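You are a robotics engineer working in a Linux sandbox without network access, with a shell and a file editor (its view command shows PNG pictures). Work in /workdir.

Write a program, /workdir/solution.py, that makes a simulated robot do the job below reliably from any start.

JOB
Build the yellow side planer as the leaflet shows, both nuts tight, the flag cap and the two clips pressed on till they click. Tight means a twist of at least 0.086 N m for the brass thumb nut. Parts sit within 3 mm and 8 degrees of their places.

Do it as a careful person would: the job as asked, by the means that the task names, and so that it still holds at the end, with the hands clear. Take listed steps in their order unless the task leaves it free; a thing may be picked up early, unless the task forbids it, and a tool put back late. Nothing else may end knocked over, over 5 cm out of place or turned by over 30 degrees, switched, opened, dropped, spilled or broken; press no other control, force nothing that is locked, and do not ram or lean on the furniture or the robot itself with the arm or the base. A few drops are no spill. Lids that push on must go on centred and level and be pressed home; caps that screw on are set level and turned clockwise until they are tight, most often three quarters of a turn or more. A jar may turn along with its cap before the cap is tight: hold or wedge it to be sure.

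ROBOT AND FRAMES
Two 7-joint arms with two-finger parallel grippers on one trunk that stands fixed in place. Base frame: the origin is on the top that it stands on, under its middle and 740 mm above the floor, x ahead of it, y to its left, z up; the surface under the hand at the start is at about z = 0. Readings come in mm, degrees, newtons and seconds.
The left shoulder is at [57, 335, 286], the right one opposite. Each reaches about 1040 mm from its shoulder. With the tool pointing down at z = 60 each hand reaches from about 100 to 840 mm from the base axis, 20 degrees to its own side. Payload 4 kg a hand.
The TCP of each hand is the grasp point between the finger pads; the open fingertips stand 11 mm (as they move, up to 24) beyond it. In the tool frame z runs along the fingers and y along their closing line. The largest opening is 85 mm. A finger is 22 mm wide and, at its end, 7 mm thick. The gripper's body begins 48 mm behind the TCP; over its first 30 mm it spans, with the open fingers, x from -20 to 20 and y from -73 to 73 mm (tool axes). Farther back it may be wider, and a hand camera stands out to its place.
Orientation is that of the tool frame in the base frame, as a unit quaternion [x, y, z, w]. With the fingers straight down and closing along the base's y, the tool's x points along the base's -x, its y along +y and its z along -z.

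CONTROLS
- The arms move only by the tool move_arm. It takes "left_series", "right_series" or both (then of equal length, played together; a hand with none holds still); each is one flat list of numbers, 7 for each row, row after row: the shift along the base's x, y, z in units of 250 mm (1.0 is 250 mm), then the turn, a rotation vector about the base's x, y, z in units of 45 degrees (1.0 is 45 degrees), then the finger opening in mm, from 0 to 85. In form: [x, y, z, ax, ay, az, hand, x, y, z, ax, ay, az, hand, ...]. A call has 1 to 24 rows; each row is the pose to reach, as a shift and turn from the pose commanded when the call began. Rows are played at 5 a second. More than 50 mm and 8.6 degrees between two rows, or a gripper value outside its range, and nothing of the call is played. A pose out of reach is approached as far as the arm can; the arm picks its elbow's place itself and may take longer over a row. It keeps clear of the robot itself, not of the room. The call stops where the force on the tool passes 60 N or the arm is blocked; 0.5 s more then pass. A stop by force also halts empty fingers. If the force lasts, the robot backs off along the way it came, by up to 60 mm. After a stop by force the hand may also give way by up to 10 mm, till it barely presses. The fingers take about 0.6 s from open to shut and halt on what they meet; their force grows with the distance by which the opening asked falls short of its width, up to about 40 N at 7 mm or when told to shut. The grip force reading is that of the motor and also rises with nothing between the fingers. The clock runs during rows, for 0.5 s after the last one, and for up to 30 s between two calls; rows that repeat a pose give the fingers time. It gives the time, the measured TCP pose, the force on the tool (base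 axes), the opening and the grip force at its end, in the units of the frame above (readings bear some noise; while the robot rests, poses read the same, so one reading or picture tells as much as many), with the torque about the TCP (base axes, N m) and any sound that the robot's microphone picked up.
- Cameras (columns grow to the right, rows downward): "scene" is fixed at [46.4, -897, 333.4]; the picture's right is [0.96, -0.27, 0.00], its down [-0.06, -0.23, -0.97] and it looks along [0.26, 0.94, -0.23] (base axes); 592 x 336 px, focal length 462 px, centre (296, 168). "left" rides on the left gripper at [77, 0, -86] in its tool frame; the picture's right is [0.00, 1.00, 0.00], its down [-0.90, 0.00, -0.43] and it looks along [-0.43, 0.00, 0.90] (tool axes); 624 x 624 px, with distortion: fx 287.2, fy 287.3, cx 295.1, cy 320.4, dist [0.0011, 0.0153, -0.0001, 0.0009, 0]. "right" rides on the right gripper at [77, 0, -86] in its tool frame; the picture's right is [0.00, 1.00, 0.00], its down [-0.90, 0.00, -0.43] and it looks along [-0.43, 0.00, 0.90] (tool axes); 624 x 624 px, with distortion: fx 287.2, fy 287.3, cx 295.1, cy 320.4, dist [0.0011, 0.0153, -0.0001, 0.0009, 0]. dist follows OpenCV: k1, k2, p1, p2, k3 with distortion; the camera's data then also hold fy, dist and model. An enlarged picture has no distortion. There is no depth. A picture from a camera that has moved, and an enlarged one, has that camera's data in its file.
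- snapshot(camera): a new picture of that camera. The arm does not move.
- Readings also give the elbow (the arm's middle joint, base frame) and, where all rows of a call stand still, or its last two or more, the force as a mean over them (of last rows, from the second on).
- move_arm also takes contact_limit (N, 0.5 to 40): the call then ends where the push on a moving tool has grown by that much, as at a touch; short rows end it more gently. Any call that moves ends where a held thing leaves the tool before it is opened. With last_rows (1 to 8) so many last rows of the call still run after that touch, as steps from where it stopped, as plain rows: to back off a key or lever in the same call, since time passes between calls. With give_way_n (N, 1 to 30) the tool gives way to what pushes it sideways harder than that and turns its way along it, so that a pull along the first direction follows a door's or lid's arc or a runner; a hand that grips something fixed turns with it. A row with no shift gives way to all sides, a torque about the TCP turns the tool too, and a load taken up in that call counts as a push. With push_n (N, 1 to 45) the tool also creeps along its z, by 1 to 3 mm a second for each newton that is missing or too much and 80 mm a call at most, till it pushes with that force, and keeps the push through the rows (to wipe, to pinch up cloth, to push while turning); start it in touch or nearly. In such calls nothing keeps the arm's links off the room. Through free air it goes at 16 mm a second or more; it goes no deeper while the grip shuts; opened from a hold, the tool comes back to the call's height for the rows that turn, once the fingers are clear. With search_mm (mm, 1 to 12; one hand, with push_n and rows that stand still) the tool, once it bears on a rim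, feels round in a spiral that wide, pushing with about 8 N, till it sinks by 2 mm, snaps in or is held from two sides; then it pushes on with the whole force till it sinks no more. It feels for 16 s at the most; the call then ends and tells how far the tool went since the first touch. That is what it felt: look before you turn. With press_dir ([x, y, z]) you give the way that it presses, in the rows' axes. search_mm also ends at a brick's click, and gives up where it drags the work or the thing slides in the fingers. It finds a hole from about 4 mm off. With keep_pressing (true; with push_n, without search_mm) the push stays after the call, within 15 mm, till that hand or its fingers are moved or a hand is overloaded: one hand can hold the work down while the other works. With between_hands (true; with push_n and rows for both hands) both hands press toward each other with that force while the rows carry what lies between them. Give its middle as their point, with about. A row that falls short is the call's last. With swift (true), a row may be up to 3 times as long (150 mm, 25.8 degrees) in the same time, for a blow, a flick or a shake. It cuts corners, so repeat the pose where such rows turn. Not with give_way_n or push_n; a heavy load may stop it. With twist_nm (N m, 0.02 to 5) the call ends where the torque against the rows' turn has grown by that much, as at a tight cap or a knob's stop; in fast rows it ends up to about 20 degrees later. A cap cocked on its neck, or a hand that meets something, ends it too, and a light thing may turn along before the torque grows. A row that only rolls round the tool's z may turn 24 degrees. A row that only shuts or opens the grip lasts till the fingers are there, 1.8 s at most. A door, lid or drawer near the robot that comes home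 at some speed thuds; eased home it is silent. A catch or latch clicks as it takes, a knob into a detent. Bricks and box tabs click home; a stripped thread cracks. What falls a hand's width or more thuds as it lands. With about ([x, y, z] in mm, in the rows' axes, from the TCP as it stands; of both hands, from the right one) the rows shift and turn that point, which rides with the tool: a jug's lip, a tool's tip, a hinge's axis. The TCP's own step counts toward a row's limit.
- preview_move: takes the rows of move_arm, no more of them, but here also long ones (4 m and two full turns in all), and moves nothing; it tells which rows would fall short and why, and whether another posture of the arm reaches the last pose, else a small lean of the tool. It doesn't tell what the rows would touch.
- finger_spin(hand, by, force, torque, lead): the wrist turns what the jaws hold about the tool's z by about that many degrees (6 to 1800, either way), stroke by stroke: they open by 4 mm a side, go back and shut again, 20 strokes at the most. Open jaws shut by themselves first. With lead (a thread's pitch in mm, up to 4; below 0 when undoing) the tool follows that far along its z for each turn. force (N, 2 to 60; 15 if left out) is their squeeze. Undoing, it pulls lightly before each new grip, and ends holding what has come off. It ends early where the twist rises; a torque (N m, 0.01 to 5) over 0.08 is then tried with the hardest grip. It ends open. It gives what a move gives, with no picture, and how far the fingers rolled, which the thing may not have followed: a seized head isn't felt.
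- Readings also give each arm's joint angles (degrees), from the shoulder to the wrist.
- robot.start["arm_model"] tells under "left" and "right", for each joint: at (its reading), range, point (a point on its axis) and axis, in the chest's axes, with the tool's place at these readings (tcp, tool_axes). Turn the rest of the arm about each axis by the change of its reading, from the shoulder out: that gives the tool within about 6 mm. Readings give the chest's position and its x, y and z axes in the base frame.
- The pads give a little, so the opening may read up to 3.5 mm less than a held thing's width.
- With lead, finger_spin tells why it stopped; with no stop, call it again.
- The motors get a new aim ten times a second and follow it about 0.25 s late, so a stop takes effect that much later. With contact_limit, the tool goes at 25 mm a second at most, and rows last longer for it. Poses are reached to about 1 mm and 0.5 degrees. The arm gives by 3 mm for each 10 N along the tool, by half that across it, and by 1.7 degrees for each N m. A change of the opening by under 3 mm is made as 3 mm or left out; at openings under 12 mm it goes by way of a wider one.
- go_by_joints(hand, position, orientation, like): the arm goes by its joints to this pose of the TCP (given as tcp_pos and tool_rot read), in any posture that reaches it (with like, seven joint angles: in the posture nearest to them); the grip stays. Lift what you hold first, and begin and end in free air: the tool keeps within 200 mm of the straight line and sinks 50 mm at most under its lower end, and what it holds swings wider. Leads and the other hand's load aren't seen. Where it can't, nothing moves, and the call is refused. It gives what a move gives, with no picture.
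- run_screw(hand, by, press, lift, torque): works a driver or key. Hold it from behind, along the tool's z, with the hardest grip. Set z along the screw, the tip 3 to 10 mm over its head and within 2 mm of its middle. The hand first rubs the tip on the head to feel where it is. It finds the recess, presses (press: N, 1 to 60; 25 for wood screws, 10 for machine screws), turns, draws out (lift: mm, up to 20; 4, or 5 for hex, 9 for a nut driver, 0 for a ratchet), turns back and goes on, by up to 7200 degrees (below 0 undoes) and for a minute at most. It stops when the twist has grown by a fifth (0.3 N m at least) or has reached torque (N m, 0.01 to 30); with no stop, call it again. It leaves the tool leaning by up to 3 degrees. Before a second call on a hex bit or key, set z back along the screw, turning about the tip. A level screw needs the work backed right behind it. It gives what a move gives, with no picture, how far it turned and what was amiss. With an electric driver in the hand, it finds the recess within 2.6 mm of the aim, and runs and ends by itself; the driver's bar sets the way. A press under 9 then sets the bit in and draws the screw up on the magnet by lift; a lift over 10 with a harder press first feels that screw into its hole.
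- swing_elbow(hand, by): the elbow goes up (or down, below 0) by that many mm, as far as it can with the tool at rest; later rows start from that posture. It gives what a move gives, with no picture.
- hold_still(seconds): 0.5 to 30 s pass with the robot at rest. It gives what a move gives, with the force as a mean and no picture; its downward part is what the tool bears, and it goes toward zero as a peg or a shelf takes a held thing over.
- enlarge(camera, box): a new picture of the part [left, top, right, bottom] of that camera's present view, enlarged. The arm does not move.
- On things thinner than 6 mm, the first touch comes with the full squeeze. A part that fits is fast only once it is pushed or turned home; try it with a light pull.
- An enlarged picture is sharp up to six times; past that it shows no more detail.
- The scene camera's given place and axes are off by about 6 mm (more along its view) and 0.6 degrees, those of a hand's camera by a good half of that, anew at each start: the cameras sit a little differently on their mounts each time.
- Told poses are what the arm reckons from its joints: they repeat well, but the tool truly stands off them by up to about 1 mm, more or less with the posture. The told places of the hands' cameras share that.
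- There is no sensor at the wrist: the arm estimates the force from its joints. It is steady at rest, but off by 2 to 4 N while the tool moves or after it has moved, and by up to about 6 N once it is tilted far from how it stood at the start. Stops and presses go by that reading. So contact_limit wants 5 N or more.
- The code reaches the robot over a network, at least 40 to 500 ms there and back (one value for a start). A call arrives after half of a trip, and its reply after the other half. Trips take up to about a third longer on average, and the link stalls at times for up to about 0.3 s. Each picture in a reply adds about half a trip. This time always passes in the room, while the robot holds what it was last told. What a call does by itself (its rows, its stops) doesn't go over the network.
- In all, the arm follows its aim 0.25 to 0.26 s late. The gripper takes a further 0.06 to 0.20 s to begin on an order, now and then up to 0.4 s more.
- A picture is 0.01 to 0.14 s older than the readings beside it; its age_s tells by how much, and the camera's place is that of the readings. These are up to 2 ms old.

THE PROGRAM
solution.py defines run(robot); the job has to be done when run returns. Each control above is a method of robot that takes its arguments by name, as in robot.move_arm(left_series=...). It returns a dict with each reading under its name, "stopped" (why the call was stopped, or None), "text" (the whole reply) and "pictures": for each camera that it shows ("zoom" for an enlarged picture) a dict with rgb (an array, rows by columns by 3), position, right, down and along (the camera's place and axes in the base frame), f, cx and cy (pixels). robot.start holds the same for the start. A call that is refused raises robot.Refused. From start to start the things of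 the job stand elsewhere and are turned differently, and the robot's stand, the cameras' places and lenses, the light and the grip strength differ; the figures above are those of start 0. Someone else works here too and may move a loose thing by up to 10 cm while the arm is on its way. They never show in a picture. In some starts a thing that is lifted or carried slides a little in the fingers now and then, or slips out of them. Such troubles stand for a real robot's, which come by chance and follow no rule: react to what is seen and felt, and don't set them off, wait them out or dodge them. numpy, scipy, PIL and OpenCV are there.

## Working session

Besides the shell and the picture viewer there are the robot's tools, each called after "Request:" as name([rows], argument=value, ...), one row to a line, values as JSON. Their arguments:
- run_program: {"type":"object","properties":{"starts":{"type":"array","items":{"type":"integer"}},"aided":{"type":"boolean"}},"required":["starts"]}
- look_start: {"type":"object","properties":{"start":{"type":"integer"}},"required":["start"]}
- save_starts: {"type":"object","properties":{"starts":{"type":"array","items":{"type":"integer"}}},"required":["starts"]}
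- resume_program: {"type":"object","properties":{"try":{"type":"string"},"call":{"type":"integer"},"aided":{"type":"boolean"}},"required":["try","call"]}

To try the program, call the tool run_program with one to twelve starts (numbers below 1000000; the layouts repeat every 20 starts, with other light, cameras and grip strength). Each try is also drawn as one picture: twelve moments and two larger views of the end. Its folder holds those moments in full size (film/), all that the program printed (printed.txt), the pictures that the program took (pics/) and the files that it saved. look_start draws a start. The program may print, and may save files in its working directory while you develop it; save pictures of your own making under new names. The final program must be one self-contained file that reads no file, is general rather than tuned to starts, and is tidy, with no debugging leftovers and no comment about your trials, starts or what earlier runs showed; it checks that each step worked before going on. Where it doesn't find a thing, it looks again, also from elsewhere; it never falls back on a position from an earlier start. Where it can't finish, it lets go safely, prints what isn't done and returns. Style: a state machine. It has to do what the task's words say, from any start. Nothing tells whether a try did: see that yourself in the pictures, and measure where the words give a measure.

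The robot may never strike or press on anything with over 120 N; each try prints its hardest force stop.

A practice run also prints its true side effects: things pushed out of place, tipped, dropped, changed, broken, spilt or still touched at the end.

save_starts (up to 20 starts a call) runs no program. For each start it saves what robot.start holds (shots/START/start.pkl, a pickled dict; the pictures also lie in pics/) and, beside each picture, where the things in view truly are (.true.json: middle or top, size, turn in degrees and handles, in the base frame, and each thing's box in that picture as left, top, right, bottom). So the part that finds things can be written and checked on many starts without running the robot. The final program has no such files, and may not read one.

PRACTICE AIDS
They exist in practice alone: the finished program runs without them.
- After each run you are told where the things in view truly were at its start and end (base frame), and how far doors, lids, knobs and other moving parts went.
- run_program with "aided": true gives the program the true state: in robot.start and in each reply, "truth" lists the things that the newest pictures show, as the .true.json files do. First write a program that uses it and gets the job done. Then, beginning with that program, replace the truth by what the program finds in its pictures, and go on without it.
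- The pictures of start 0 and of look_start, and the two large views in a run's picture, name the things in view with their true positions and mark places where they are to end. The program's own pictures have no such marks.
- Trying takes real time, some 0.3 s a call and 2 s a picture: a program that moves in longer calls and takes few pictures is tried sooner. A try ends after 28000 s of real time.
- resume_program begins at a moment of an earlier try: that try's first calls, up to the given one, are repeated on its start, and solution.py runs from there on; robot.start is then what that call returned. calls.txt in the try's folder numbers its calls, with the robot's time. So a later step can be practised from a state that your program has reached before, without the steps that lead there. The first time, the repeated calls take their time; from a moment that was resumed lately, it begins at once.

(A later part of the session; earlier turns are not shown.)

```bash
cd /workdir && cat src/j_job.py
```

```text
# ---------------------------------------------------------------- the job, as a state machine

class State(enum.Enum):
    FIND_HULL = enum.auto()
    CALIBRATE = enum.auto()
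    SURVEY = enum.auto()
    CHOOSE = enum.auto()
    APPROACH = enum.auto()
    GRASP = enum.auto()
    CARRY = enum.auto()
    SET_ASIDE = enum.auto()
    INSERT = enum.auto()
    SCREW = enum.auto()
    PRESS = enum.auto()
    RELEASE = enum.auto()
    INSPECT = enum.auto()
    RECOVER = enum.auto()
    FINISH = enum.auto()
    END = enum.auto()


PATIENCE = 10               # setbacks that one step may have
INSPECTIONS = 3             # at most, before the cover and at the end
TOUCH = 8.0                 # N
HARDEST_PRESS = 52.0        # N
TIGHT = 0.18                # N m
THREAD_PITCH = 0.8
NUT_GRIP = 16.0, 24.0       # the openings with which a nut is held and let go
LOOK_FROM = 55.0            # how far above a grip the hand stops for a close look
NEXT = {"set": State.RELEASE, "screw": State.SCREW, "press": State.PRESS}
RETRIES = [(0, 0), (0, 0), (1.2, 0), (-1.2, 0), (0, 1.2), (0, -1.2), (2.4, 0), (-2.4, 0)]


class Job:
    """Each state is the method of its name, and returns the next state."""

    def __init__(self, robot):
        self.link = Link(robot)
        self.arms = [Arm(self.link, name) for name in ("left", "right")]
        self.world = World()
        self.planner = Planner(self.world, self.arms)
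        self.crew = Crew(self.planner)
        self.eyes = Eyes(self.crew)
        self.calibrated = False
        self.plan = None
        self.held = None            # the held part's pose in the tool's frame
        self.seat = None            # where it is going, as the working arm tells it
        self.barred = []
        self.inspections = collections.Counter()
        self.setbacks = collections.Counter()

    def run(self, state=State.FIND_HULL):
        while state is not State.END:
            try:
                state = getattr(self, state.name.lower())()
            except Setback as setback:
                print(f"{state.name}: {setback}")
                state = State.RECOVER if self.patient() else State.FINISH

    def patient(self):
        """Counts a setback against the present step, and tells whether to go on with it."""
        step = next(iter(self.world.todo), None)
        self.setbacks[step] += 1
        return self.setbacks[step] <= PATIENCE

    def find_hull(self):
        self.world.set_board(levelled(self.eyes.find_hull()))
        return State.CALIBRATE

    def calibrate(self):
        hulls = [self.eyes.calibrate(arm) for arm in self.arms]
        self.world.set_board(raised(hulls[1], BOARD_TOP - hulls[1][2, 3]))
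        for arm, hull in zip(self.arms, hulls):
            arm.offset = self.world.board[:3, 3] - hull[:3, 3]
            arm.aim = shift(*arm.offset) @ arm.aim
        self.calibrated = True
        return State.SURVEY

    def survey(self):
        self.eyes.survey()
        return State.CHOOSE

    def choose(self):
        world = self.world
        for step, thing in itertools.product(world.todo, list(world.loose)):
            if step.kind is world.todo[0].kind and step.way == "set" and thing in world.loose and world.is_on(step, thing):
                world.loose.remove(thing)
                world.build_in(step, world.seat(step, thing.pose))
        step = next(iter(world.todo), None)
        if (step is None or step.kind is COVER) and self.inspections[step] < INSPECTIONS:
            return State.INSPECT
        if step is None:
            return State.FINISH
        things = [thing for thing in world.loose if thing.kind is step.kind]
        if not things:
            world.loose = []
            raise Setback(f"no {step.kind.name} is to be seen")
        self.plan = self.planner.choose(things, step, self.barred)
        if self.plan is None:
            self.barred = []
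            self.eyes.doubts += things
            raise Setback(f"the {step.kind.name} lies where no hand can take it")
        return State.APPROACH

    def approach(self):
        plan, world = self.plan, self.world
        arm, thing = plan.arm, plan.thing
        pick = thing.pose @ plan.grip.taking
        self.barred.append((arm, pick))
        if np.linalg.norm(step_between(arm.aim, raised(pick, LOOK_FROM))) > 25:
            self.crew.travel(arm, pick, plan.joints)
        arm.opening = plan.opening
        arm.move(raised(pick, LOOK_FROM), raised(pick, LOOK_FROM))
        seen = self.eyes.confirm(arm, thing)
        if seen is None:
            self.eyes.doubts.append(thing)
            raise Setback(f"the {thing.kind.name} is not where it was seen")
        self.barred.pop()
        plan.thing = world.loose[world.loose.index(thing)] = seen
        change = np.linalg.norm(step_between(pick, plan.thing.pose @ plan.grip.taking))
        if change < 9 and self.planner.pick_cost(plan.thing, plan.grip)[0] < np.inf:
            return State.GRASP
        return State.CHOOSE if self.patient() else State.FINISH

    def grasp(self):
        plan, world = self.plan, self.world
        arm, thing, grip = plan.arm, plan.thing, plan.grip
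        pick = thing.pose @ grip.taking
        self.barred.append((arm, pick))
        arm.opening = opening = self.planner.pick_cost(thing, grip)[1]
        arm.move(raised(pick, LOOK_FROM - 10))
        if arm.feel(pick, TOUCH + 2, step=5) and arm.tool[2, 3] > pick[2, 3] + 2:
            raise Setback(f"the fingers met something on their way down to the {thing.kind.name}")
        miss = (inv(arm.tool) @ pick)[:3, 3] * (1, 0, 1)
        arm.set_opening(grip.width - thing.kind.squeeze)
        if not self.holding():
            arm.set_opening(opening)
            self.eyes.doubts.append(thing)
            raise Setback(f"the fingers did not shut on the {thing.kind.name}")
        world.loose.remove(thing)
        self.held = shift(*miss) @ inv(grip.tool)
        if plan.goal.step and world.is_on(plan.goal.step, thing):
            self.seat = shift(*thing.pose[:2, 3] - plan.goal.pose[:2, 3]) @ plan.goal.pose
            return NEXT[plan.goal.step.way]
        arm.move(raised(arm.aim, LIFT), step=8)
        self.barred.pop()
        return State.CARRY

    def holding(self):
        arm, width = self.plan.arm, self.plan.grip.width
        return 0.72 * width < arm.width < width + 4 and arm.reading("finger_force") > 0.9

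    def look_in_hand(self):
        """Measures the held part's pose; returns the grip as it really is."""
        plan = self.plan
        if not self.holding():
            raise Setback(f"the {plan.thing.kind.name} has slipped out of the fingers")
        fit = self.eyes.in_hand(plan.arm, plan.thing.kind, self.held)
        if fit.support > 0.5:
            self.held = fit.pose
        return Grip(inv(self.held), inv(self.held), plan.grip.width)

    def carry(self):
        plan, planner = self.plan, self.planner
        arm, grip = plan.arm, self.look_in_hand()
        for goal in planner.goals_for(plan, grip):
            way = planner.carriage(arm, arm.joints, arm.aim, plan.thing, grip, goal)
            if way:
                plan.goal = goal
                arm.follow(way)
                return State.INSERT if goal.step else State.SET_ASIDE
        self.put_down()
        raise Setback(f"the {plan.thing.kind.name} can be set nowhere as it is held")

    def put_down(self):
        """Lowers what is held onto whatever is under it, and lets go."""
        arm = self.plan.arm
        lowest = self.plan.thing.kind.shape.lowest(arm.tool @ self.held)
        arm.feel(raised(arm.aim, -max(1.0, lowest)), TOUCH - 2, step=5)
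        self.let_go()

    def let_go(self):
        arm = self.plan.arm
        arm.set_opening(self.plan.grip.width + 8)
        self.held = None
        arm.move(raised(arm.aim, LOOK_FROM - 10), step=15)

    def set_aside(self):
        plan = self.plan
        grip = self.look_in_hand()
        place, early = plan.goal.pose @ grip.tool, self.planner.place_cost(plan.thing, grip, plan.goal)[1]
        plan.arm.move(raised(place, early + 6), step=8)
        plan.arm.feel(raised(place, early or -plan.thing.kind.overshoot), TOUCH - 2)
        self.let_go()
        self.world.loose.append(Thing(plan.thing.kind, plan.goal.pose))
        return State.CHOOSE if self.patient() else State.FINISH

    def insert(self):
        plan, world = self.plan, self.world
        arm, kind, step = plan.arm, plan.thing.kind, plan.goal.step
        for offset in RETRIES:
            hull = self.look_at_base()
            grip = self.look_in_hand()
            plan.goal.pose = world.seat(step, plan.goal.pose)
            self.seat = hull @ inv(world.hull.pose) @ plan.goal.pose
            cost, early = self.planner.place_cost(plan.thing, grip, plan.goal)
            if cost == np.inf:
                break
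            place = self.seat @ grip.tool
            across = place[:3, 1] * (1, 1, 0)
            place = shift(*offset[0] * np.cross(across, EZ) + offset[1] * across) @ place
            arm.move(raised(place, kind.engages + HOVER), raised(place, kind.engages + 4), step=8)
            arm.feel(raised(place, early or -kind.overshoot), TOUCH)
            if self.engaged(early):
                return NEXT[step.way]
            if not kind.soft and np.hypot(*apply(grip.tool, (0, 0, fingertip(grip.width) - 5))[:2]) < 12:
                arm.search()
                if self.engaged(early):
                    return NEXT[step.way]
            arm.move(raised(arm.aim, place[2, 3] - arm.aim[2, 3] + kind.engages + HOVER), step=8)
        print(f"INSERT: the {kind.name} did not go on; it is taken anew")
        plan.goal = Goal(plan.thing.pose)
        return State.CARRY if self.patient() else State.FINISH

    def engaged(self, early):
        """Whether the held part has found its seat."""
        self.look_in_hand()
        gap = step_between(self.seat, self.plan.arm.tool @ self.held)
        return gap[2] < self.plan.goal.step.leeway + early and np.linalg.norm(gap[3:]) < 6

    def look_at_base(self):
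        """The hull's pose as the working arm tells it. A held cover hides the hull, and is taken aside for that."""
        arm, kind = self.plan.arm, self.plan.thing.kind
        hover = arm.aim
        if kind is COVER:
            arm.move(raised(hover, 30), shift(90, 0, 30) @ hover)
        hull = self.eyes.base(arm, [(kind.shape, arm.tool @ self.held)])
        if kind is COVER:
            arm.move(raised(hover, 30), hover)
        return hull

    def screw(self):
        arm = self.plan.arm
        shut, wide = NUT_GRIP
        left = (arm.tool @ self.held)[2, 3] - self.seat[2, 3]
        lowest = pose(swing(arm.aim[:3, 2], -EZ) @ arm.aim[:3, :3], self.seat[:3, 3] + EZ * (1.8 + fingertip(shut)))

        def at(roll, strokes):
            return raised(lowest, max(0.0, left - THREAD_PITCH * strokes / 5)) @ turn(EZ, roll)

        axis = shift(*(arm.tool @ self.held)[:3, 3])
        arm.play([axis @ turn(-EZ, roll) @ inv(axis) @ arm.aim for roll in np.linspace(0, STROKE, 5)[1:]], [shut] * 4)
        arm.set_opening(wide)
        self.held = None
        arm.move(at(STROKE, 0))
        rolls = np.array([1, -1, -3, -3, -1, 1, 3, 3]) * STROKE / 3
        count = int(np.clip(left / THREAD_PITCH * 180 / STROKE - 8, 0, 30))
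        if count and arm.play([at(roll, k) for k in range(count) for roll in rolls], ([wide] * 3 + [shut] * 4 + [wide]) * count)["stopped"]:
            raise Setback("the hand met something as it turned the nut")
        tight = 0
        for k in range(count, count + 30):
            arm.opening = wide
            arm.move(at(-STROKE, k))
            reply = self.link.call("finger_spin", hand=arm.name, by=2 * STROKE, force=15, torque=TIGHT, lead=THREAD_PITCH)
            arm.aim, arm.opening = arm.tool, arm.width
            if "nothing" in str(reply["stopped"]):
                break
            tight = tight + 1 if "twist" in str(reply["stopped"]) else 0
            if tight == 2:
                return State.RELEASE
        raise Setback("the nut did not get tight")

    def press(self):
        arm, snaps = self.plan.arm, self.link.snaps
        start, resting = arm.aim, arm.reading("ft_force")[2]
        for depth in np.arange(2.5, 36, 2.5):
            stopped = arm.play([raised(start, 1.2 - depth)] + [raised(start, -depth)] * 2)["stopped"]
            if stopped or self.link.snaps > snaps or arm.reading("ft_force")[2] - resting > HARDEST_PRESS:
                break
        arm.play(line(arm.aim, raised(start, arm.tool[2, 3] - start[2, 3] - 1), 5, 5))
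        if self.link.snaps > snaps or arm.feel(raised(arm.aim, self.plan.goal.engages + HOVER), TOUCH):
            return State.RELEASE
        print(f"PRESS: the {self.plan.thing.kind.name} did not click")
        return State.INSERT if self.patient() else State.FINISH

    def release(self):
        plan, world = self.plan, self.world
        arm, step = plan.arm, plan.goal.step
        self.let_go()
        if step.way != "set":
            self.seat = self.eyes.base(arm, [(step.kind.shape, self.seat)]) @ inv(world.hull.pose) @ world.seat(step, self.seat)
        if not self.eyes.at_seat(arm, step.kind, self.seat):
            raise Setback(f"the {step.kind.name} is not on its seat")
        world.build_in(step, world.seat(step, self.seat))
        self.barred = []
        return State.CHOOSE

    def inspect(self):
        """Looks over what the cover is about to hide or, at the end, over the parts on top."""
        world, arm = self.world, self.plan.arm
        stage = next(iter(world.todo), None)
        self.inspections[stage] += 1
        if not self.crew.hover(arm, looking_down(*world.hull.pose[:2, 3], 190)):
            raise Setback(f"the {arm.name} arm does not reach over the hull")
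        hull = self.eyes.base(arm)
        amiss = [step for step, seat in world.seats.items() if (stage or step.way == "press")
                 and not self.eyes.at_seat(arm, step.kind, hull @ seat, world.built[step])]
        for step in amiss:
            world.take_out(step)
        if amiss:
            raise Setback("no longer on its seat: " + ", ".join(step.kind.name for step in amiss))
        self.inspections[stage] = INSPECTIONS
        return State.CHOOSE

    def recover(self):
        for arm in self.arms:
            arm.aim = arm.tool
        if self.held is not None and self.holding():
            self.plan.arm.move(raised(self.plan.arm.aim, LIFT), step=8)
            return State.CARRY
        self.unhand()
        return State.SURVEY if self.calibrated else State.FIND_HULL

    def unhand(self):
        """Opens fingers that are shut on nothing, or on something that they do not carry."""
        self.held = None
        if self.plan and self.plan.arm.opening < self.plan.grip.width:
            self.plan.arm.set_opening(max(self.plan.arm.width, self.plan.grip.width) + 8)

    def finish(self):
        with contextlib.suppress(Setback):
            if self.held is not None and self.holding():
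                self.put_down()
        with contextlib.suppress(Setback):
            self.unhand()
        for arm in self.arms:
            with contextlib.suppress(Setback):
                self.crew.park(arm)
        todo = [step.kind.name for step in self.world.todo]
        print("Not done: " + ", ".join(todo) if todo else "The planer is built.")
        return State.END


def run(robot):
    Job(robot).run()
```

```bash
cd /workdir && cat src/a_geom.py src/b_parts.py
```

```text
import collections
import contextlib
import enum
import functools
import heapq
import itertools
from dataclasses import dataclass

import cv2
import numpy as np
from scipy.spatial import ConvexHull
from scipy.spatial.distance import cdist
from scipy.spatial.transform import Rotation

EX, EY, EZ = np.eye(3)


# ---------------------------------------------------------------- poses (4 x 4, mm and degrees)

def unit(v):
    v = np.asarray(v, float)
    return v / np.maximum(np.linalg.norm(v, axis=-1, keepdims=True), 1e-12)


def pose(rot=None, at=(0, 0, 0)):
    T = np.eye(4)
    if rot is not None:
        T[:3, :3] = rot
    T[:3, 3] = at
    return T


def shift(x=0.0, y=0.0, z=0.0):
    return pose(at=(x, y, z))


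def raised(T, by):
    return shift(z=by) @ T


def rotation(vector):
    return cv2.Rodrigues(np.radians(np.asarray(vector, float)))[0]


def rotation_vector(rot):
    skew = np.array([rot[2, 1] - rot[1, 2], rot[0, 2] - rot[2, 0], rot[1, 0] - rot[0, 1]]) / 2
    cosine = (rot[0, 0] + rot[1, 1] + rot[2, 2] - 1) / 2
    if cosine < -0.9:
        return np.degrees(Rotation.from_matrix(rot[:3, :3]).as_rotvec())
    return np.degrees(skew / np.sinc(np.arctan2(np.sqrt(skew @ skew), cosine) / np.pi))


def turn(axis, degrees):
    return pose(rotation(unit(axis) * degrees))


def inv(T):
    return pose(T[:3, :3].T, -T[:3, :3].T @ T[:3, 3])


def apply(T, points):
    return np.asarray(points, float) @ T[:3, :3].T + T[:3, 3]


def nudged(T, step):
    """T shifted by step[:3] and turned about its own origin by step[3:], in the parent's axes."""
    return pose(rotation(step[3:]) @ T[:3, :3], T[:3, 3] + step[:3])


def step_between(A, B):
    """The step for which nudged(A, step) is B."""
    return np.r_[B[:3, 3] - A[:3, 3], rotation_vector(B[:3, :3] @ A[:3, :3].T)]


def angle_between(a, b):
    return float(np.degrees(np.arccos(np.clip(unit(a) @ unit(b), -1, 1))))


def swing(a, b):
    """The smallest rotation that takes direction a to direction b."""
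    axis = np.cross(unit(a), unit(b))
    if np.linalg.norm(axis) < 1e-8:
        axis = np.cross(a, EX if abs(unit(a)[0]) < 0.9 else EY)
    return rotation(unit(axis) * angle_between(a, b))


def yaw_of(T):
    return float(np.degrees(np.arctan2(T[1, 0] - T[0, 1], T[0, 0] + T[1, 1])))


def levelled(T):
    return pose(rotation(EZ * yaw_of(T)), T[:3, 3])


# ---------------------------------------------------------------- shapes

class Solid:
    """The convex hull of some corners, grown by a rounding radius."""

    def __init__(self, corners, rounding=0.0, outlined=True):
        self.corners = np.asarray(corners, float)
        self.rounding = rounding
        self.outlined = outlined
        self.planes = np.unique(np.round(ConvexHull(self.corners).equations, 4), axis=0)
        self.planes[:, 3] -= rounding

    def gap(self, points):
        return (points @ self.planes[:, :3].T + self.planes[:, 3]).max(axis=1)

    def hides(self, eye, points, grown=0.0):
        """Which points lie behind or inside the solid, seen from the eye."""
        start = self.planes[:, :3] @ eye + self.planes[:, 3] - grown
        slope = (points - eye) @ self.planes[:, :3].T
        slope = np.where(np.abs(slope) < 1e-9, 1e-9, slope)
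        cut = -start / slope
        enter = np.where(slope < 0, cut, 0.0).max(axis=1)
        leave = np.where(slope > 0, cut, 1.0).min(axis=1)
        return enter < np.minimum(leave, 1.0)

    def skin(self, spacing):
        """Points spread over the surface."""
        hull = ConvexHull(self.corners)
        points = []
        for (a, b, c), plane in zip(self.corners[hull.simplices], hull.equations):
            n = int(max(np.linalg.norm(b - a), np.linalg.norm(c - a), np.linalg.norm(c - b)) / spacing * 1.5) + 1
            i, j = np.triu_indices(n + 1)
            points.append(a + np.outer(i / n, b - a) + np.outer(1 - j / n, c - a) + plane[:3] * self.rounding)
        points = np.vstack(points)
        return points[np.unique(np.round(points / spacing), axis=0, return_index=True)[1]]


def box(xs, ys, zs, rounding=0.0, outlined=True):
    spans = [(min(s) + rounding, max(s) - rounding) for s in (xs, ys, zs)]
    return Solid(list(itertools.product(*spans)), rounding, outlined)


def ring(x, y, z, radius, count=36):
    a = np.arange(count) * 2 * np.pi / count
    return np.c_[x + radius * np.cos(a), y + radius * np.sin(a), np.full(count, float(z))]


def lathe(profile, x=0.0, y=0.0, count=36, outlined=True):
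    """A turned solid from (radius, z) pairs."""
    return Solid(np.vstack([ring(x, y, z, r, count) for r, z in profile]), outlined=outlined)


def mark(corners, facing=EZ, spacing=2.0, closed=True, trim=0.0):
    """A line on a face: rows of point, direction and the face's normal."""
    corners = np.asarray(corners, float)
    rows = []
    for a, b in zip(corners, np.roll(corners, -1, axis=0) if closed else corners[1:]):
        length = np.linalg.norm(b - a) - 2 * trim
        n = max(1, round(length / spacing))
        for s in trim + (np.arange(n) + 0.5) * length / n:
            rows.append(np.r_[a + unit(b - a) * s, unit(b - a), facing])
    return np.array(rows)


def round_mark(x, y, z, radius, facing=EZ, count=24):
    points = ring(x, y, z, radius, count)
    return np.c_[points, np.cross(EZ, unit(points - (x, y, z))), np.tile(facing, (count, 1))]


class Shape:
    """A rigid thing: convex solids, and lines on them that show in a picture."""

    def __init__(self, solids, marks=()):
        self.solids = list(solids)
        self.marks = np.vstack(marks) if len(marks) else np.zeros((0, 9))
        self._skins = {}

    def skin(self, spacing=2.5):
        if spacing not in self._skins:
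            self._skins[spacing] = np.vstack([s.skin(spacing) for s in self.solids])
        return self._skins[spacing]

    def middle(self):
        return (self.skin().min(axis=0) + self.skin().max(axis=0)) / 2

    def size(self):
        return float(np.ptp(self.skin(), axis=0).max())

    def gap(self, points):
        return np.min([s.gap(points) for s in self.solids], axis=0)

    def hides(self, T, eye, points, grown=0.0):
        back = inv(T)
        eye, points = apply(back, eye), apply(back, points)
        hidden = np.zeros(len(points), bool)
        for solid in self.solids:
            hidden |= solid.hides(eye, points, grown)
        return hidden

    def squashed(self, across, width):
        """The shape as it looks when it is pinched to that width along a direction."""
        scale = np.eye(3) - np.outer(across, across) * (1 - width / np.ptp(self.skin() @ across))
        return Shape([Solid(s.corners @ scale, s.rounding, s.outlined) for s in self.solids],
                     [np.c_[self.marks[:, :3] @ scale, self.marks[:, 3:]]])

    def lowest(self, T):
        return min(apply(T, s.corners)[:, 2].min() - s.rounding for s in self.solids)


# ---------------------------------------------------------------- the parts (each with z = 0 at its underside)

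OUTLINE = [(-45, -125), (-45, 95), (45, 125), (45, -125)]
HALF_THICKNESS = 13.0                       # of the hull and of the cover
STUDS = [(13, 30), (13, -108)]              # bow, stern
SLUG_HOLES = [(-31, y) for y in (-90, -40, 10, 60)]
POCKETS = [(-95, 20), (40, 90)]             # their ends along y; both span x from -12 to 38
POCKET_DEPTH = 10.0
PIVOT = (8, -20)
PLATE_THICKNESS = 4.7
BOARD_TOP = 18.0


def flat(points, z):
    return [(x, y, z) for x, y in points]


def rectangle(xs, ys):
    return [(xs[0], ys[0]), (xs[1], ys[0]), (xs[1], ys[1]), (xs[0], ys[1])]


def slab():
    return Solid(flat(OUTLINE, 0) + flat(OUTLINE, HALF_THICKNESS), outlined=False)


def hull_shape():
    top = HALF_THICKNESS
    studs = [lathe([(2.5, top), (2.5, top + 27.8), (1.45, top + 28.8)], x, y, 12, False) for x, y in STUDS]
    pockets = [mark(flat(rectangle((-12, 38), ends), top), trim=1.5) for ends in POCKETS]
    return Shape([slab()] + studs, [mark(flat(OUTLINE, top), trim=6)] + pockets)


def cover_shape():
    top = HALF_THICKNESS
    solids = [slab(), box((-35, -25), (-55, 35), (top - 3, top + 14), 1.5, False),
              lathe([(3, top), (3, top + 17.2), (2.2, top + 18)], *PIVOT, 16, False)]
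    solids += [lathe([(2, top), (2, top + 4.5)], 13, y, 12, False) for y in (50, -90)]
    solids += [box((35, 43), (PIVOT[1] + 2.5 * s, PIVOT[1] + 5.5 * s), (top - 1, top + 8), 0, False) for s in (-1, 1)]
    arrow = mark(flat([(-35.4, 79.9), (-24.8, 79.9), (-30.1, 90.9)], top), spacing=1.2, trim=0.6)
    return Shape(solids, [mark(flat(OUTLINE, top), trim=6), arrow] + [round_mark(x, y, top, 2.9) for x, y in STUDS])


def bracket_shape(post, height):
    """A plate with its stud hole at the origin, and a post with a peg on top at y = post."""
    return Shape([box((-9, 9), (-10, post + 9), (0, PLATE_THICKNESS), 0.5),
                  box((-6, 6), (post - 6, post + 6), (1, height), 1.55),
                  lathe([(3, height - 1), (3, height + 8), (1.8, height + 9.2)], 0, post, 16)],
                 [round_mark(0, 0, PLATE_THICKNESS, 2.9), round_mark(0, post - 18, PLATE_THICKNESS, 2.35)])


def foam_shape(length):
    return Shape([box((-24.4, 24.4), (0.15 - length / 2, length / 2 - 0.15), (0, 18), 1.6)])


def slug_shape():
    return Shape([lathe([(6.7, 0), (7.45, 1.5), (7.45, 16.5), (6.7, 18)])],
                 [round_mark(0, 0, 18, 6.7), round_mark(0, 0, 0, 6.7, -EZ)])


def nut_shape():
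    return Shape([lathe([(8.5, 0), (9.0, 0.6), (9.0, 10.3), (6.9, 12.5)])], [round_mark(0, 0, 0, 3.2, -EZ)])


def cap_shape():
    return Shape([lathe([(6.7, 0), (7.0, 0.3), (7.0, 7.9), (5.5, 10.7), (3.5, 11.5), (1.5, 12.0)])],
                 [round_mark(0, 0, 10.7, 5.5), round_mark(0, 0, 0, 3.2, -EZ)])


def flag_shape():
    return Shape([lathe([(8, 0), (8, 7.6), (7.25, 8.4)]), box((5, 115), (-1.95, 1.95), (0.6, 4.5), 0.7),
                  box((80, 115), (-45, 0), (1.4, 3.4), 0.3)], [round_mark(0, 0, 8.4, 4), round_mark(0, 0, 0, 4, -EZ)])


def clip_shape():
    jaws = [(x * 6.35, y * half, z) for x in (-1, 1) for y in (-1, 1) for half, z in ((6.8, 11.5), (6.8, 24.2), (3.1, 41.2))]
    return Shape([lathe([(7.0, 0), (7.95, 0.9), (7.95, 11.2)]), Solid(jaws, 0.5)],
                 [np.c_[ring(0, 0, 0, 1.5, 10)[:, [2, 0, 1]] + (7.3 * s, 0, 20.9),
                        np.cross(EX, ring(0, 0, 0, 1, 10)[:, [2, 0, 1]]), np.tile(s * EX, (10, 1))] for s in (-1, 1)])


# ---------------------------------------------------------------- the hand (in the tool's frame)

def fingertip(opening):
    """How far the fingertips stand beyond the TCP."""
    return float(np.sqrt(57.15 ** 2 - (opening / 2 - 5.2) ** 2) - 33.0)


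def pad(opening, side):
    tip, a = fingertip(opening), np.radians(np.linspace(0, 90, 7))
    profile = [(s * (5.9 + 5.1 * np.cos(t)), tip - 5.1 + 5.1 * np.sin(t)) for s in (-1, 1) for t in a]
    profile += [(-11, tip - 37.5), (11, tip - 37.5)]
    return Solid([(x, side * (opening / 2 + y), z) for x, z in profile for y in (0, 6.5)])


@functools.lru_cache(None)
def hand_shape(opening):
    """The pads first, then the fingers' backs, their links and the gripper's body."""
    tip, half = fingertip(opening), opening / 2
    solids = [pad(opening, s) for s in (-1, 1)]
    solids += [box((-7.5, 7.5), (s * (half + 6), s * (half + 14)), (tip - 40, tip - 5.5), 0, False) for s in (-1, 1)]
    for s in (-1, 1):
        knuckle = [(half + 1, tip - 37), (half + 17, tip - 36), (half + 33, tip - 45), (half + 33, tip - 54), (half + 1, tip - 50)]
        outer = [(half + 22, tip - 50), (half + 33, tip - 46), (70, -68), (70, -92), (30, -96)]
        inner = [(half + 2, tip - 42), (half + 14, tip - 42), (20, -80), (6, -80)]
        for outline, depth in ((knuckle, 14), (outer, 14), (inner, 19.5)):
            solids.append(Solid([(x, s * y, z) for x in (-depth, depth) for y, z in outline], outlined=False))
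    solids += [box((-20, 20), (-22, 22), (-100, -50), 0, False), lathe([(30, -72), (39, -95), (45, -170)], count=12, outlined=False),
               box((-55, -29), (-18, 18), (-122, -80), 0, False)]
    return Shape(solids)


CAMERA_HOUSINGS = [box((40, 102), (-17, 17), (-118, -80)), box((35, 77), (-47, 47), (-167, -138))]


@functools.lru_cache(None)
def hand_probes(opening):
    """Points on the hand, and the room that each of them needs."""
    solids = hand_shape(opening).solids + CAMERA_HOUSINGS
    grades = [(2.5, 0.8)] * 2 + [(3.0, 1.0)] * 2 + [(5.0, 3.0)] * 7 + [(14.0, 8.0)] * 4
    skins = [solid.skin(spacing) for solid, (spacing, _) in zip(solids, grades)]
    return np.vstack(skins), np.concatenate([np.full(len(skin), room) for skin, (_, room) in zip(skins, grades)])
```

```bash
cd /workdir && cat src/c_fit.py src/d_arm.py
```

```text
# ---------------------------------------------------------------- pictures, and fitting shapes to them

TONES = {       # logarithms of brightness, red over green and blue over green, against the board's wood; and their spreads
    "wood": ((-0.1, 0.01, 0.0), (0.25, 0.04, 0.05)),
    "rim": ((-0.3, -0.15, 0.1), (0.3, 0.09, 0.05)),
    "mat": ((-0.45, -0.32, 0.2), (0.3, 0.04, 0.04)),
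    "teal": ((-0.7, -0.62, 0.47), (0.4, 0.1, 0.09)),
    "white": ((0.35, -0.15, 0.27), (0.2, 0.04, 0.04)),
    "grey": ((-0.35, -0.17, 0.3), (0.22, 0.05, 0.05)),
    "black": ((-1.05, -0.13, 0.27), (0.3, 0.06, 0.07)),
    "yellow": ((-0.3, 0.01, -1.18), (0.25, 0.05, 0.18)),
    "brass": ((-0.3, 0.08, -0.58), (0.45, 0.12, 0.17)),
    "orange": ((-0.42, 0.63, -0.5), (0.25, 0.08, 0.1)),
    "red": ((-0.65, 0.82, 0.2), (0.45, 0.28, 0.1)),
    "blue": ((-0.45, -0.46, 0.72), (0.45, 0.16, 0.15))}
HUES = {colour: colour for colour in TONES} | {"black": "grey"}
USUAL_WOOD = np.array([4.9, 0.24, -0.38])
EDGE_FLOOR = 0.012      # the contrast from which a step in a picture counts as an edge
EDGE_DOUBT = 4.0        # neighbouring edge points err together, so each counts for less


class View:
    """A picture without distortion, its camera's pose, and the (shape, pose) pairs that may hide things in it."""

    def __init__(self, picture, camera, screens=(), tool=None, wood=USUAL_WOOD):
        self.picture = picture
        self.f = picture["f"]
        self.centre = np.array([picture["cx"], picture["cy"]])
        self.size = np.array(picture["rgb"].shape[1::-1])
        self.camera = camera
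        self.screens = list(screens)
        self.tool = tool
        self.wood = wood

    def shrunk(self, scale):
        size = np.round(self.size * min(scale, 1.0)).astype(int)
        cx, cy = (self.centre + 0.5) * size / self.size - 0.5
        rgb = cv2.resize(self.picture["rgb"], size, interpolation=cv2.INTER_AREA)
        return View(dict(rgb=rgb, f=self.f * size[0] / self.size[0], cx=cx, cy=cy), self.camera, self.screens, self.tool, self.wood)

    def within(self, frame):
        """The same view in another frame."""
        back = inv(frame)
        return View(self.picture, back @ self.camera, [(shape, back @ T) for shape, T in self.screens], back @ self.tool, self.wood)

    def smooth(self):
        return cv2.GaussianBlur(self.picture["rgb"].astype(np.float32), (0, 0), 0.9)

    def tones(self):
        logs = np.log(self.smooth + 4)
        return np.dstack([logs.mean(axis=2), logs[..., 0] - logs[..., 1], logs[..., 2] - logs[..., 1]])

    def colours(self):
        """For each colour, how likely each pixel is to be of it."""
        odds = {}
        for colour, (mean, spread) in TONES.items():
            away = np.square((self.tones - np.float32(self.wood + mean)) / np.float32(spread)) @ np.ones(3, np.float32)
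            odds[colour] = (1 + away / 8) ** -5.5 / float(np.prod(spread))
        total = sum(odds.values())
        return {colour: odds[colour] / total for colour in TONES}

    def likeness(self, colour):
        return sum(self.colours[other] for other in TONES if HUES[other] == HUES[colour])

    @property
    def eye(self):
        return self.camera[:3, 3]

    def project(self, points):
        local = (np.asarray(points, float) - self.eye) @ self.camera[:3, :3]
        depth = np.maximum(local[..., 2], 1.0)
        return self.centre + self.f * local[..., :2] / depth[..., None], depth

    def at_height(self, pixels, z):
        flat = (np.asarray(pixels, float) - self.centre) / self.f
        rays = np.concatenate([flat, np.ones_like(flat[..., :1])], axis=-1) @ self.camera[:3, :3].T
        return self.eye + rays * ((z - self.eye[2]) / np.minimum(rays[..., 2], -1e-3))[..., None]

    def pixel_size(self, point):
        return float(self.project(point)[1] / self.f)

    def sees(self, points):
        pixels = self.project(points)[0]
        seen = np.all((pixels >= 2) & (pixels <= self.size - 3), axis=1)
        for shape, T in self.screens:
            seen &= ~shape.hides(T, self.eye, points, 0.5)
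        return seen

    def outlines(self, shape, T):
        """For each solid: its outline's corners in the shape's frame, their pixels, and the rounding in pixels."""
        for solid in shape.solids:
            pixels, depth = self.project(apply(T, solid.corners))
            order = cv2.convexHull(pixels.astype(np.float32), returnPoints=False)[:, 0]
            yield solid, solid.corners[order], pixels[order], solid.rounding * self.f / depth.mean()

    def mask(self, shape, T, grown=0.0):
        image = np.zeros(self.size[::-1], np.uint8)
        for _, corners, pixels, rounding in self.outlines(shape, T):
            polygon = np.round(np.clip(pixels, -2e4, 2e4) * 8).astype(np.int32)
            cv2.fillConvexPoly(image, polygon, 1, shift=3)
            width = int(min(2 * (rounding + grown / self.pixel_size(apply(T, corners.mean(axis=0)))), 200))
            if width > 1:
                cv2.polylines(image, [polygon], True, 1, width, shift=3)
        return image.astype(bool)


def outward(pixels):
    """Outward normals of the sides of a convex polygon, and the sides' lengths."""
    sides = np.roll(pixels, -1, axis=0) - pixels
    normals = unit(sides[:, ::-1] * (1, -1))
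    if np.sum(normals * (pixels - pixels.mean(axis=0))) < 0:
        normals = -normals
    return normals, np.linalg.norm(sides, axis=1)


def edge_points(shape, T, view, spacing=5.0):
    """Where the shape's edges ought to show: points (shape's frame), picture normals, and which are outline."""
    outlines = [(s, c, p, r) + outward(p) for s, c, p, r in view.outlines(shape, T)]
    points, normals = [np.zeros((0, 3))], [np.zeros((0, 2))]
    for solid, corners, pixels, rounding, side_normals, lengths in outlines:
        if not solid.outlined:
            continue
        ends = np.cumsum(lengths)
        along = np.arange(spacing / 2, ends[-1], max(spacing, ends[-1] / 400))
        side = np.searchsorted(ends, along)
        share = (1 - (ends[side] - along) / np.maximum(lengths[side], 1e-9))[:, None]
        local = corners[side] * (1 - share) + corners[(side + 1) % len(corners)] * share
        normal = side_normals[side]
        world = apply(T, local)
        lines = view.project(world)[0] - view.centre
        across = unit(np.c_[normal, -np.sum(normal * lines, axis=1) / view.f]) @ view.camera[:3, :3].T
        local = local + solid.rounding * across @ T[:3, :3]
        at = view.project(apply(T, local))[0]
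        free = np.ones(len(at), bool)
        for other, _, polygon, grown, other_normals, _ in outlines:
            if other is not solid:
                free &= (at @ other_normals.T - np.sum(polygon * other_normals, axis=1)).max(axis=1) > grown + 1.5
        points.append(local[free])
        normals.append(normal[free])
    count = sum(map(len, points))
    if len(shape.marks):
        world = apply(T, shape.marks[:, :3])
        facing = np.sum(unit(view.eye - world) * (shape.marks[:, 6:] @ T[:3, :3].T), axis=1) > 0.2
        facing &= ~shape.hides(T, view.eye, world + shape.marks[:, 6:] @ T[:3, :3].T * 0.3)
        shown = shape.marks[facing]
        direction = view.project(apply(T, shown[:, :3] + 0.1 * shown[:, 3:6]))[0] - view.project(world[facing])[0]
        points.append(shown[:, :3])
        normals.append(unit(direction[:, ::-1] * (1, -1)))
    points, normals = np.vstack(points), np.vstack(normals)
    outline = np.arange(len(points)) < count
    seen = view.sees(apply(T, points)) if len(points) else np.zeros(0, bool)
    return points[seen], normals[seen], outline[seen]


def sample(image, pixels):
    pixels = pixels.astype(np.float32)
    return cv2.remap(image, pixels[..., 0], pixels[..., 1], cv2.INTER_LINEAR, borderMode=cv2.BORDER_REPLICATE)


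class Edges:
    """The strongest steps in a picture across each expected edge point."""

    KEPT = 4

    def __init__(self, shape, T, view, reach, likeness=None):
        self.view = view
        self.points, self.normals, self.outline = edge_points(shape, T, view)
        self.found = self.strength = np.zeros((0, self.KEPT))
        if not len(self.points):
            return
        pixels, depth = view.project(apply(T, self.points))
        half = int(np.clip(reach * view.f / np.median(depth), 3, 70)) + 3
        steps = np.arange(-half, half + 1)
        line = pixels[:, None] + self.normals[:, None] * steps[:, None]
        aside = self.normals[:, None, ::-1] * (1.5, -1.5)
        profile = sum(sample(view.smooth, line + k * aside) for k in (-1, 0, 1)) / 3
        change = (profile[:, 2:] - profile[:, :-2]) / 2
        height = np.linalg.norm(change, axis=2)
        contrast = np.linalg.norm(change / (profile[:, 1:-1] + 25), axis=2)
        middle, before, after = height[:, 1:-1], height[:, :-2], height[:, 2:]
        strength = np.where((middle >= before) & (middle > after), contrast[:, 1:-1], 0.0)
        if likeness is not None:
            inner = sample(likeness, line[:, 2:-2] - 3 * self.normals[:, None])
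            outer = sample(likeness, line[:, 2:-2] + 3 * self.normals[:, None])
            strength *= np.where(self.outline[:, None], 0.3 + 1.2 * np.clip(inner - outer, -0.15, 1), 1.0)
        fine = 0.5 * (before - after) / np.minimum(before - 2 * middle + after, -1e-6)
        best = np.argsort(-strength, axis=1)[:, :self.KEPT]
        offsets = np.take_along_axis(steps[2:-2] + np.clip(fine, -0.5, 0.5), best, axis=1)
        self.found = np.sum(pixels * self.normals, axis=1)[:, None] + offsets
        self.strength = np.take_along_axis(strength, best, axis=1)

    def misses(self, T):
        """Distance (mm) from each expected point to each step, and its change with a nudge of T."""
        world = apply(T, self.points)
        pixels, depth = self.view.project(world)
        lines = (pixels - self.view.centre) / self.view.f
        across = np.c_[self.normals, -np.sum(self.normals * lines, axis=1)] @ self.view.camera[:3, :3].T
        slope = np.c_[across, np.radians(np.cross(world - T[:3, 3], across))]
        return (self.found - np.sum(pixels * self.normals, axis=1)[:, None]) * (depth / self.view.f)[:, None], slope

    def pulls(self, T, spread):
        """The likeliest step for each point: its miss, its weight and the slope."""
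        miss, slope = self.misses(T)
        strongest = self.strength.max(axis=1, keepdims=True) + 1e-9
        belief = self.strength ** 2 / (self.strength ** 2 + EDGE_FLOOR ** 2) * (0.15 + 0.85 * self.strength / strongest)
        belief = belief * np.exp(-0.5 * (miss / spread) ** 2)
        best = belief.argmax(axis=1)[:, None]
        return np.take_along_axis(miss, best, axis=1)[:, 0], np.take_along_axis(belief, best, axis=1)[:, 0], slope


@dataclass
class Fit:
    pose: np.ndarray
    support: float        # the share of expected edge points that the pictures bear out
    count: int            # how many edge points were in view


def fit_shape(shape, expected, view, sigma, reach=2.0, likeness=None):
    """Moves a shape until its edges lie on those of the view, which it looks for within `reach` mm.

    sigma tells how far (mm, degrees; the view's axes) it may be from the expected pose.
    """
    T, stiffness = expected, np.diag(1 / np.square(np.asarray(sigma, float)))
    finest = max(0.15, 0.7 * view.pixel_size(T[:3, 3]))
    for k in range(max(0, int(np.log(reach / finest) / 0.51)) + 3):
        spread = max(finest, reach * 0.6 ** k)
        edges = Edges(shape, T, view, 2 * spread, likeness)
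        if not len(edges.points):
            return Fit(T, 0.0, 0)
        for _ in range(4):
            miss, weight, slope = edges.pulls(T, spread)
            scaled = slope.T * (weight / (EDGE_DOUBT * spread) ** 2)
            T = nudged(T, np.linalg.solve(scaled @ slope + stiffness,
                                          scaled @ miss + stiffness @ step_between(T, expected)))
    return Fit(T, float(edges.pulls(T, 2 * finest)[1].mean()), len(edges.points))


# ---------------------------------------------------------------- the arms

class Setback(Exception):
    """A move did not go as planned; the step has to be taken up anew."""


class Refusal(Setback):
    """The robot did not take a call."""


class Chain:
    """An arm's kinematics."""

    SWIVELS = (0, -35, 35, -70, 70)

    def __init__(self, model, chest):
        self.limits = np.array(model["range"])
        self.axes, self.points = unit(model["axis"]), np.array(model["point"]) + chest
        self.home = pose(np.array(model["tool_axes"]).T, np.array(model["tcp"]) + chest)
        self.home, self.points, self.axes = self.forward(-np.array(model["at"]))
        self.signs = np.sign(self.axes.sum(axis=1))
        self.shoulder = np.r_[self.points[0, :2], self.points[1, 2]]
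        self.wrist = apply(inv(self.home), self.points[5])

    def forward(self, joints):
        """The tool's pose, and a point on each joint's axis with its direction."""
        rot, at, points, axes = np.eye(3), np.zeros(3), np.empty((7, 3)), np.empty((7, 3))
        for k, (point, axis) in enumerate(zip(self.points, self.axes)):
            points[k], axes[k] = rot @ point + at, rot @ axis
            rot = rot @ rotation(axis * joints[k])
            at = points[k] - rot @ point
        return pose(rot, at) @ self.home, points, axes

    def follow(self, joints, goal, rounds=2):
        """The joints after a short step to the goal, made with the least joint motion."""
        for _ in range(rounds):
            tool, points, axes = self.forward(joints)
            slope = np.r_[np.radians(np.cross(axes, tool[:3, 3] - points)).T, axes.T]
            joints = joints + slope.T @ np.linalg.solve(slope @ slope.T + 1e-4 * np.eye(6), step_between(tool, goal))
        return joints

    def strain(self, joints):
        """Grows toward the joints' limits, and is infinite close to them."""
        spare = np.minimum(joints - self.limits[:, 0], self.limits[:, 1] - joints)
        if spare.min() < 3.0:
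            return np.inf
        return float(np.sum(np.clip(1 - spare / (30, 20, 30, 12, 40, 15, 25), 0, 1) ** 2)
                     + 0.3 * (joints[2] / 70) ** 2 + 0.3 * (joints[4] / 90) ** 2)

    def postures(self, goal):
        """Rough joint angles that reach the goal with the elbow up, the easiest first."""
        upper, fore = np.diff(self.points[[1, 3, 5], 2])
        x, y, z = apply(goal, self.wrist) - self.shoulder
        bend = (x * x + y * y + z * z - upper ** 2 - fore ** 2) / (2 * upper * fore)
        found = []
        for swivel in np.radians(self.SWIVELS) if abs(bend) < 0.95 else ():
            out = fore * np.sqrt(1 - bend ** 2)
            if x * x + y * y <= (out * np.sin(swivel)) ** 2:
                continue
            ahead = np.sqrt(x * x + y * y - (out * np.sin(swivel)) ** 2)
            arm = np.degrees([np.arctan2(y, x) - np.arctan2(out * np.sin(swivel), ahead),
                              np.arctan2(ahead, z) - np.arctan2(out * np.cos(swivel), upper + fore * bend),
                              swivel, np.arccos(bend)])
            rest = functools.reduce(np.matmul, [rotation(axis * a) for axis, a in zip((EZ, EY, EZ, EY), arm)]).T
            rest = rest @ goal[:3, :3] @ self.home[:3, :3].T
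            for s in (1, -1):
                wrist = np.degrees([np.arctan2(s * rest[1, 2], s * rest[0, 2]), s * np.arccos(np.clip(rest[2, 2], -1, 1)),
                                    np.arctan2(s * rest[2, 1], -s * rest[2, 0])])
                joints = np.r_[arm, wrist] * self.signs
                found.append((self.strain(joints), joints))
        return sorted((entry for entry in found if entry[0] < np.inf), key=lambda entry: entry[0])

    def bones(self, joints):
        """Centres of balls that fill the arm: six for the upper arm, then the forearm and the wrist."""
        tool, points, _ = self.forward(joints)
        return np.vstack([np.linspace(points[1], points[3], 6), np.linspace(points[3], points[5], 6)[1:],
                          np.linspace(points[5], apply(tool, (0, 0, -170)), 4)[1:]])


def line(start, goal, step, turn_step):
    """Poses from the start (left out) to the goal."""
    change = step_between(start, goal)
    count = int(max(np.linalg.norm(change[:3]) / step, np.linalg.norm(change[3:]) / turn_step) + 0.999) or 1
    return [nudged(start, change * k / count) for k in range(1, count + 1)]


class Link:
    """The robot, its newest readings, and how many snaps it has heard."""

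    def __init__(self, robot):
        self.robot = robot
        self.readings = robot.start
        self.snaps = 0

    def call(self, control, **arguments):
        try:
            reply = getattr(self.robot, control)(**arguments)
        except self.robot.Refused as refusal:
            raise Refusal(f"{control} was refused: {refusal}") from refusal
        if "left_tcp_pos" in reply:
            self.readings = reply
        self.snaps += any(sound in str(reply.get("heard")) for sound in ("snap", "click"))
        return reply


class Arm:
    """One arm with its hand and camera. Poses are in the frame that both arms share."""

    PITCH = np.radians(25.5)
    NOMINAL_MOUNT = pose(np.c_[EY, (-np.cos(PITCH), 0, -np.sin(PITCH)), (-np.sin(PITCH), 0, np.cos(PITCH))], (77, 0, -86))

    def __init__(self, link, name):
        start = link.robot.start
        self.link = link
        self.name = name
        self.chain = Chain(start["arm_model"][name], np.array(start["chest position"]))
        self.lens = start["pictures"][name]
        self.mount = self.NOMINAL_MOUNT
        self.wood = USUAL_WOOD              # how its camera shows the board
        self.offset = np.zeros(3)           # from what this arm tells to the shared frame
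        self.aim = self.tool                # the pose last commanded
        self.opening = min(85.0, self.width)

    def reading(self, what):
        return np.array(self.link.readings[f"{self.name}_{what}"], float)

    @property
    def tool(self):
        return pose(Rotation.from_quat(self.reading("tool_rot")).as_matrix(), self.reading("tcp_pos") + self.offset)

    @property
    def joints(self):
        return self.reading("joint angles")

    @property
    def width(self):
        return float(self.reading("grip_width"))

    def play(self, poses, openings=None, **options):
        """Runs through the poses, one for each row. Returns the last reply; a stop ends the run."""
        openings = [self.opening] * len(poses) if openings is None else openings
        for first in range(0, len(poses), 24):
            chunk, widths = poses[first:first + 24], openings[first:first + 24]
            rows = [np.r_[step_between(self.aim, goal) / (250, 250, 250, 45, 45, 45), width] for goal, width in zip(chunk, widths)]
            reply = self.link.call("move_arm", **{f"{self.name}_series": np.ravel(rows).tolist()}, **options)
            self.aim, self.opening = chunk[-1], widths[-1]
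            if reply["stopped"] or options.keys() & {"push_n", "give_way_n"} or "out of reach" in reply["text"]:
                self.aim = self.tool
            if reply["stopped"]:
                break
        return reply

    def move(self, *goals, step=30.0):
        """Goes through the goals in straight lines, in free air."""
        poses = [self.aim]
        for goal in goals:
            poses += line(poses[-1], goal, step, 6.0)
        self.follow(poses[1:])

    def follow(self, poses):
        """Runs through the poses, in free air."""
        self.arrived(poses[-1], self.play(poses))

    def feel(self, goal, force, step=3.0):
        """Goes straight toward the goal till it meets that force. Tells whether it did."""
        start, change = self.aim, step_between(self.aim, goal)
        reply = self.play(line(start, goal, step, 2.0), contact_limit=force)
        if "on the row's line" in reply["text"]:
            self.aim = nudged(start, change * (step_between(start, self.tool)[:3] @ change[:3]) / (change[:3] @ change[:3]))
        return bool(reply["stopped"])

    def search(self):
        """Feels round, from a rim that a held part bears on, till the part sinks."""
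        self.play([self.aim], push_n=12, search_mm=4, press_dir=[0, 0, -1])

    def set_opening(self, opening):
        self.play([self.aim], [float(np.clip(opening, 0, 85))])

    def go_by_joints(self, goal, joints):
        """Goes to the goal in that posture. Where that is refused it goes by halves, and may end close by."""
        share = 1.0
        for _ in range(14):
            between = self.joints + share * (joints - self.joints)
            tool = goal if share == 1 else self.chain.forward(between)[0]
            try:
                reply = self.link.call("go_by_joints", hand=self.name, position=(tool[:3, 3] - self.offset).tolist(),
                                       orientation=Rotation.from_matrix(tool[:3, :3]).as_quat().tolist(), like=between.tolist())
            except Refusal:
                if np.abs(joints - self.joints).max() < 12:
                    return
                share /= 2
                continue
            self.arrived(tool, reply)
            if share == 1:
                return
            share = 1.0
        raise Setback(f"the {self.name} arm finds no way")

    def arrived(self, goal, reply):
        miss = step_between(self.tool, goal)
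        if reply["stopped"] or np.linalg.norm(miss[:3]) > 6 or np.linalg.norm(miss[3:]) > 3:
            self.aim = self.tool
            raise Setback(f"the {self.name} arm was stopped: {reply['stopped'] or 'it fell short'}")
        self.aim = goal

    def look(self, points=None, border=6.0):
        """A view that takes in the points with a border (mm), or all that the camera sees."""
        size = self.lens["rgb"].shape[0]
        middle, half = np.full(2, size / 2), size / 2
        if points is not None:
            pixels, depth = View(self.lens, self.tool @ self.mount).project(points)
            low, high = np.clip([pixels.min(axis=0), pixels.max(axis=0)], 0, size)
            half = np.clip((high - low).max() / 2 + border * self.lens["f"] / np.median(depth), size / 12, size / 2)
            middle = np.clip((low + high) / 2, half, size - half)
        window = [int(round(v)) for v in np.r_[middle - half, middle + half]]
        picture = self.link.call("enlarge", camera=self.name, box=window)["pictures"]["zoom"]
        u, _, vt = np.linalg.svd(np.c_[picture["right"], picture["down"], picture["along"]])
        tool = pose(u @ vt @ self.NOMINAL_MOUNT[:3, :3].T, self.tool[:3, 3])
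        return View(picture, tool @ self.mount, [(hand_shape(round(self.width, 1)), tool)], tool, self.wood)
```

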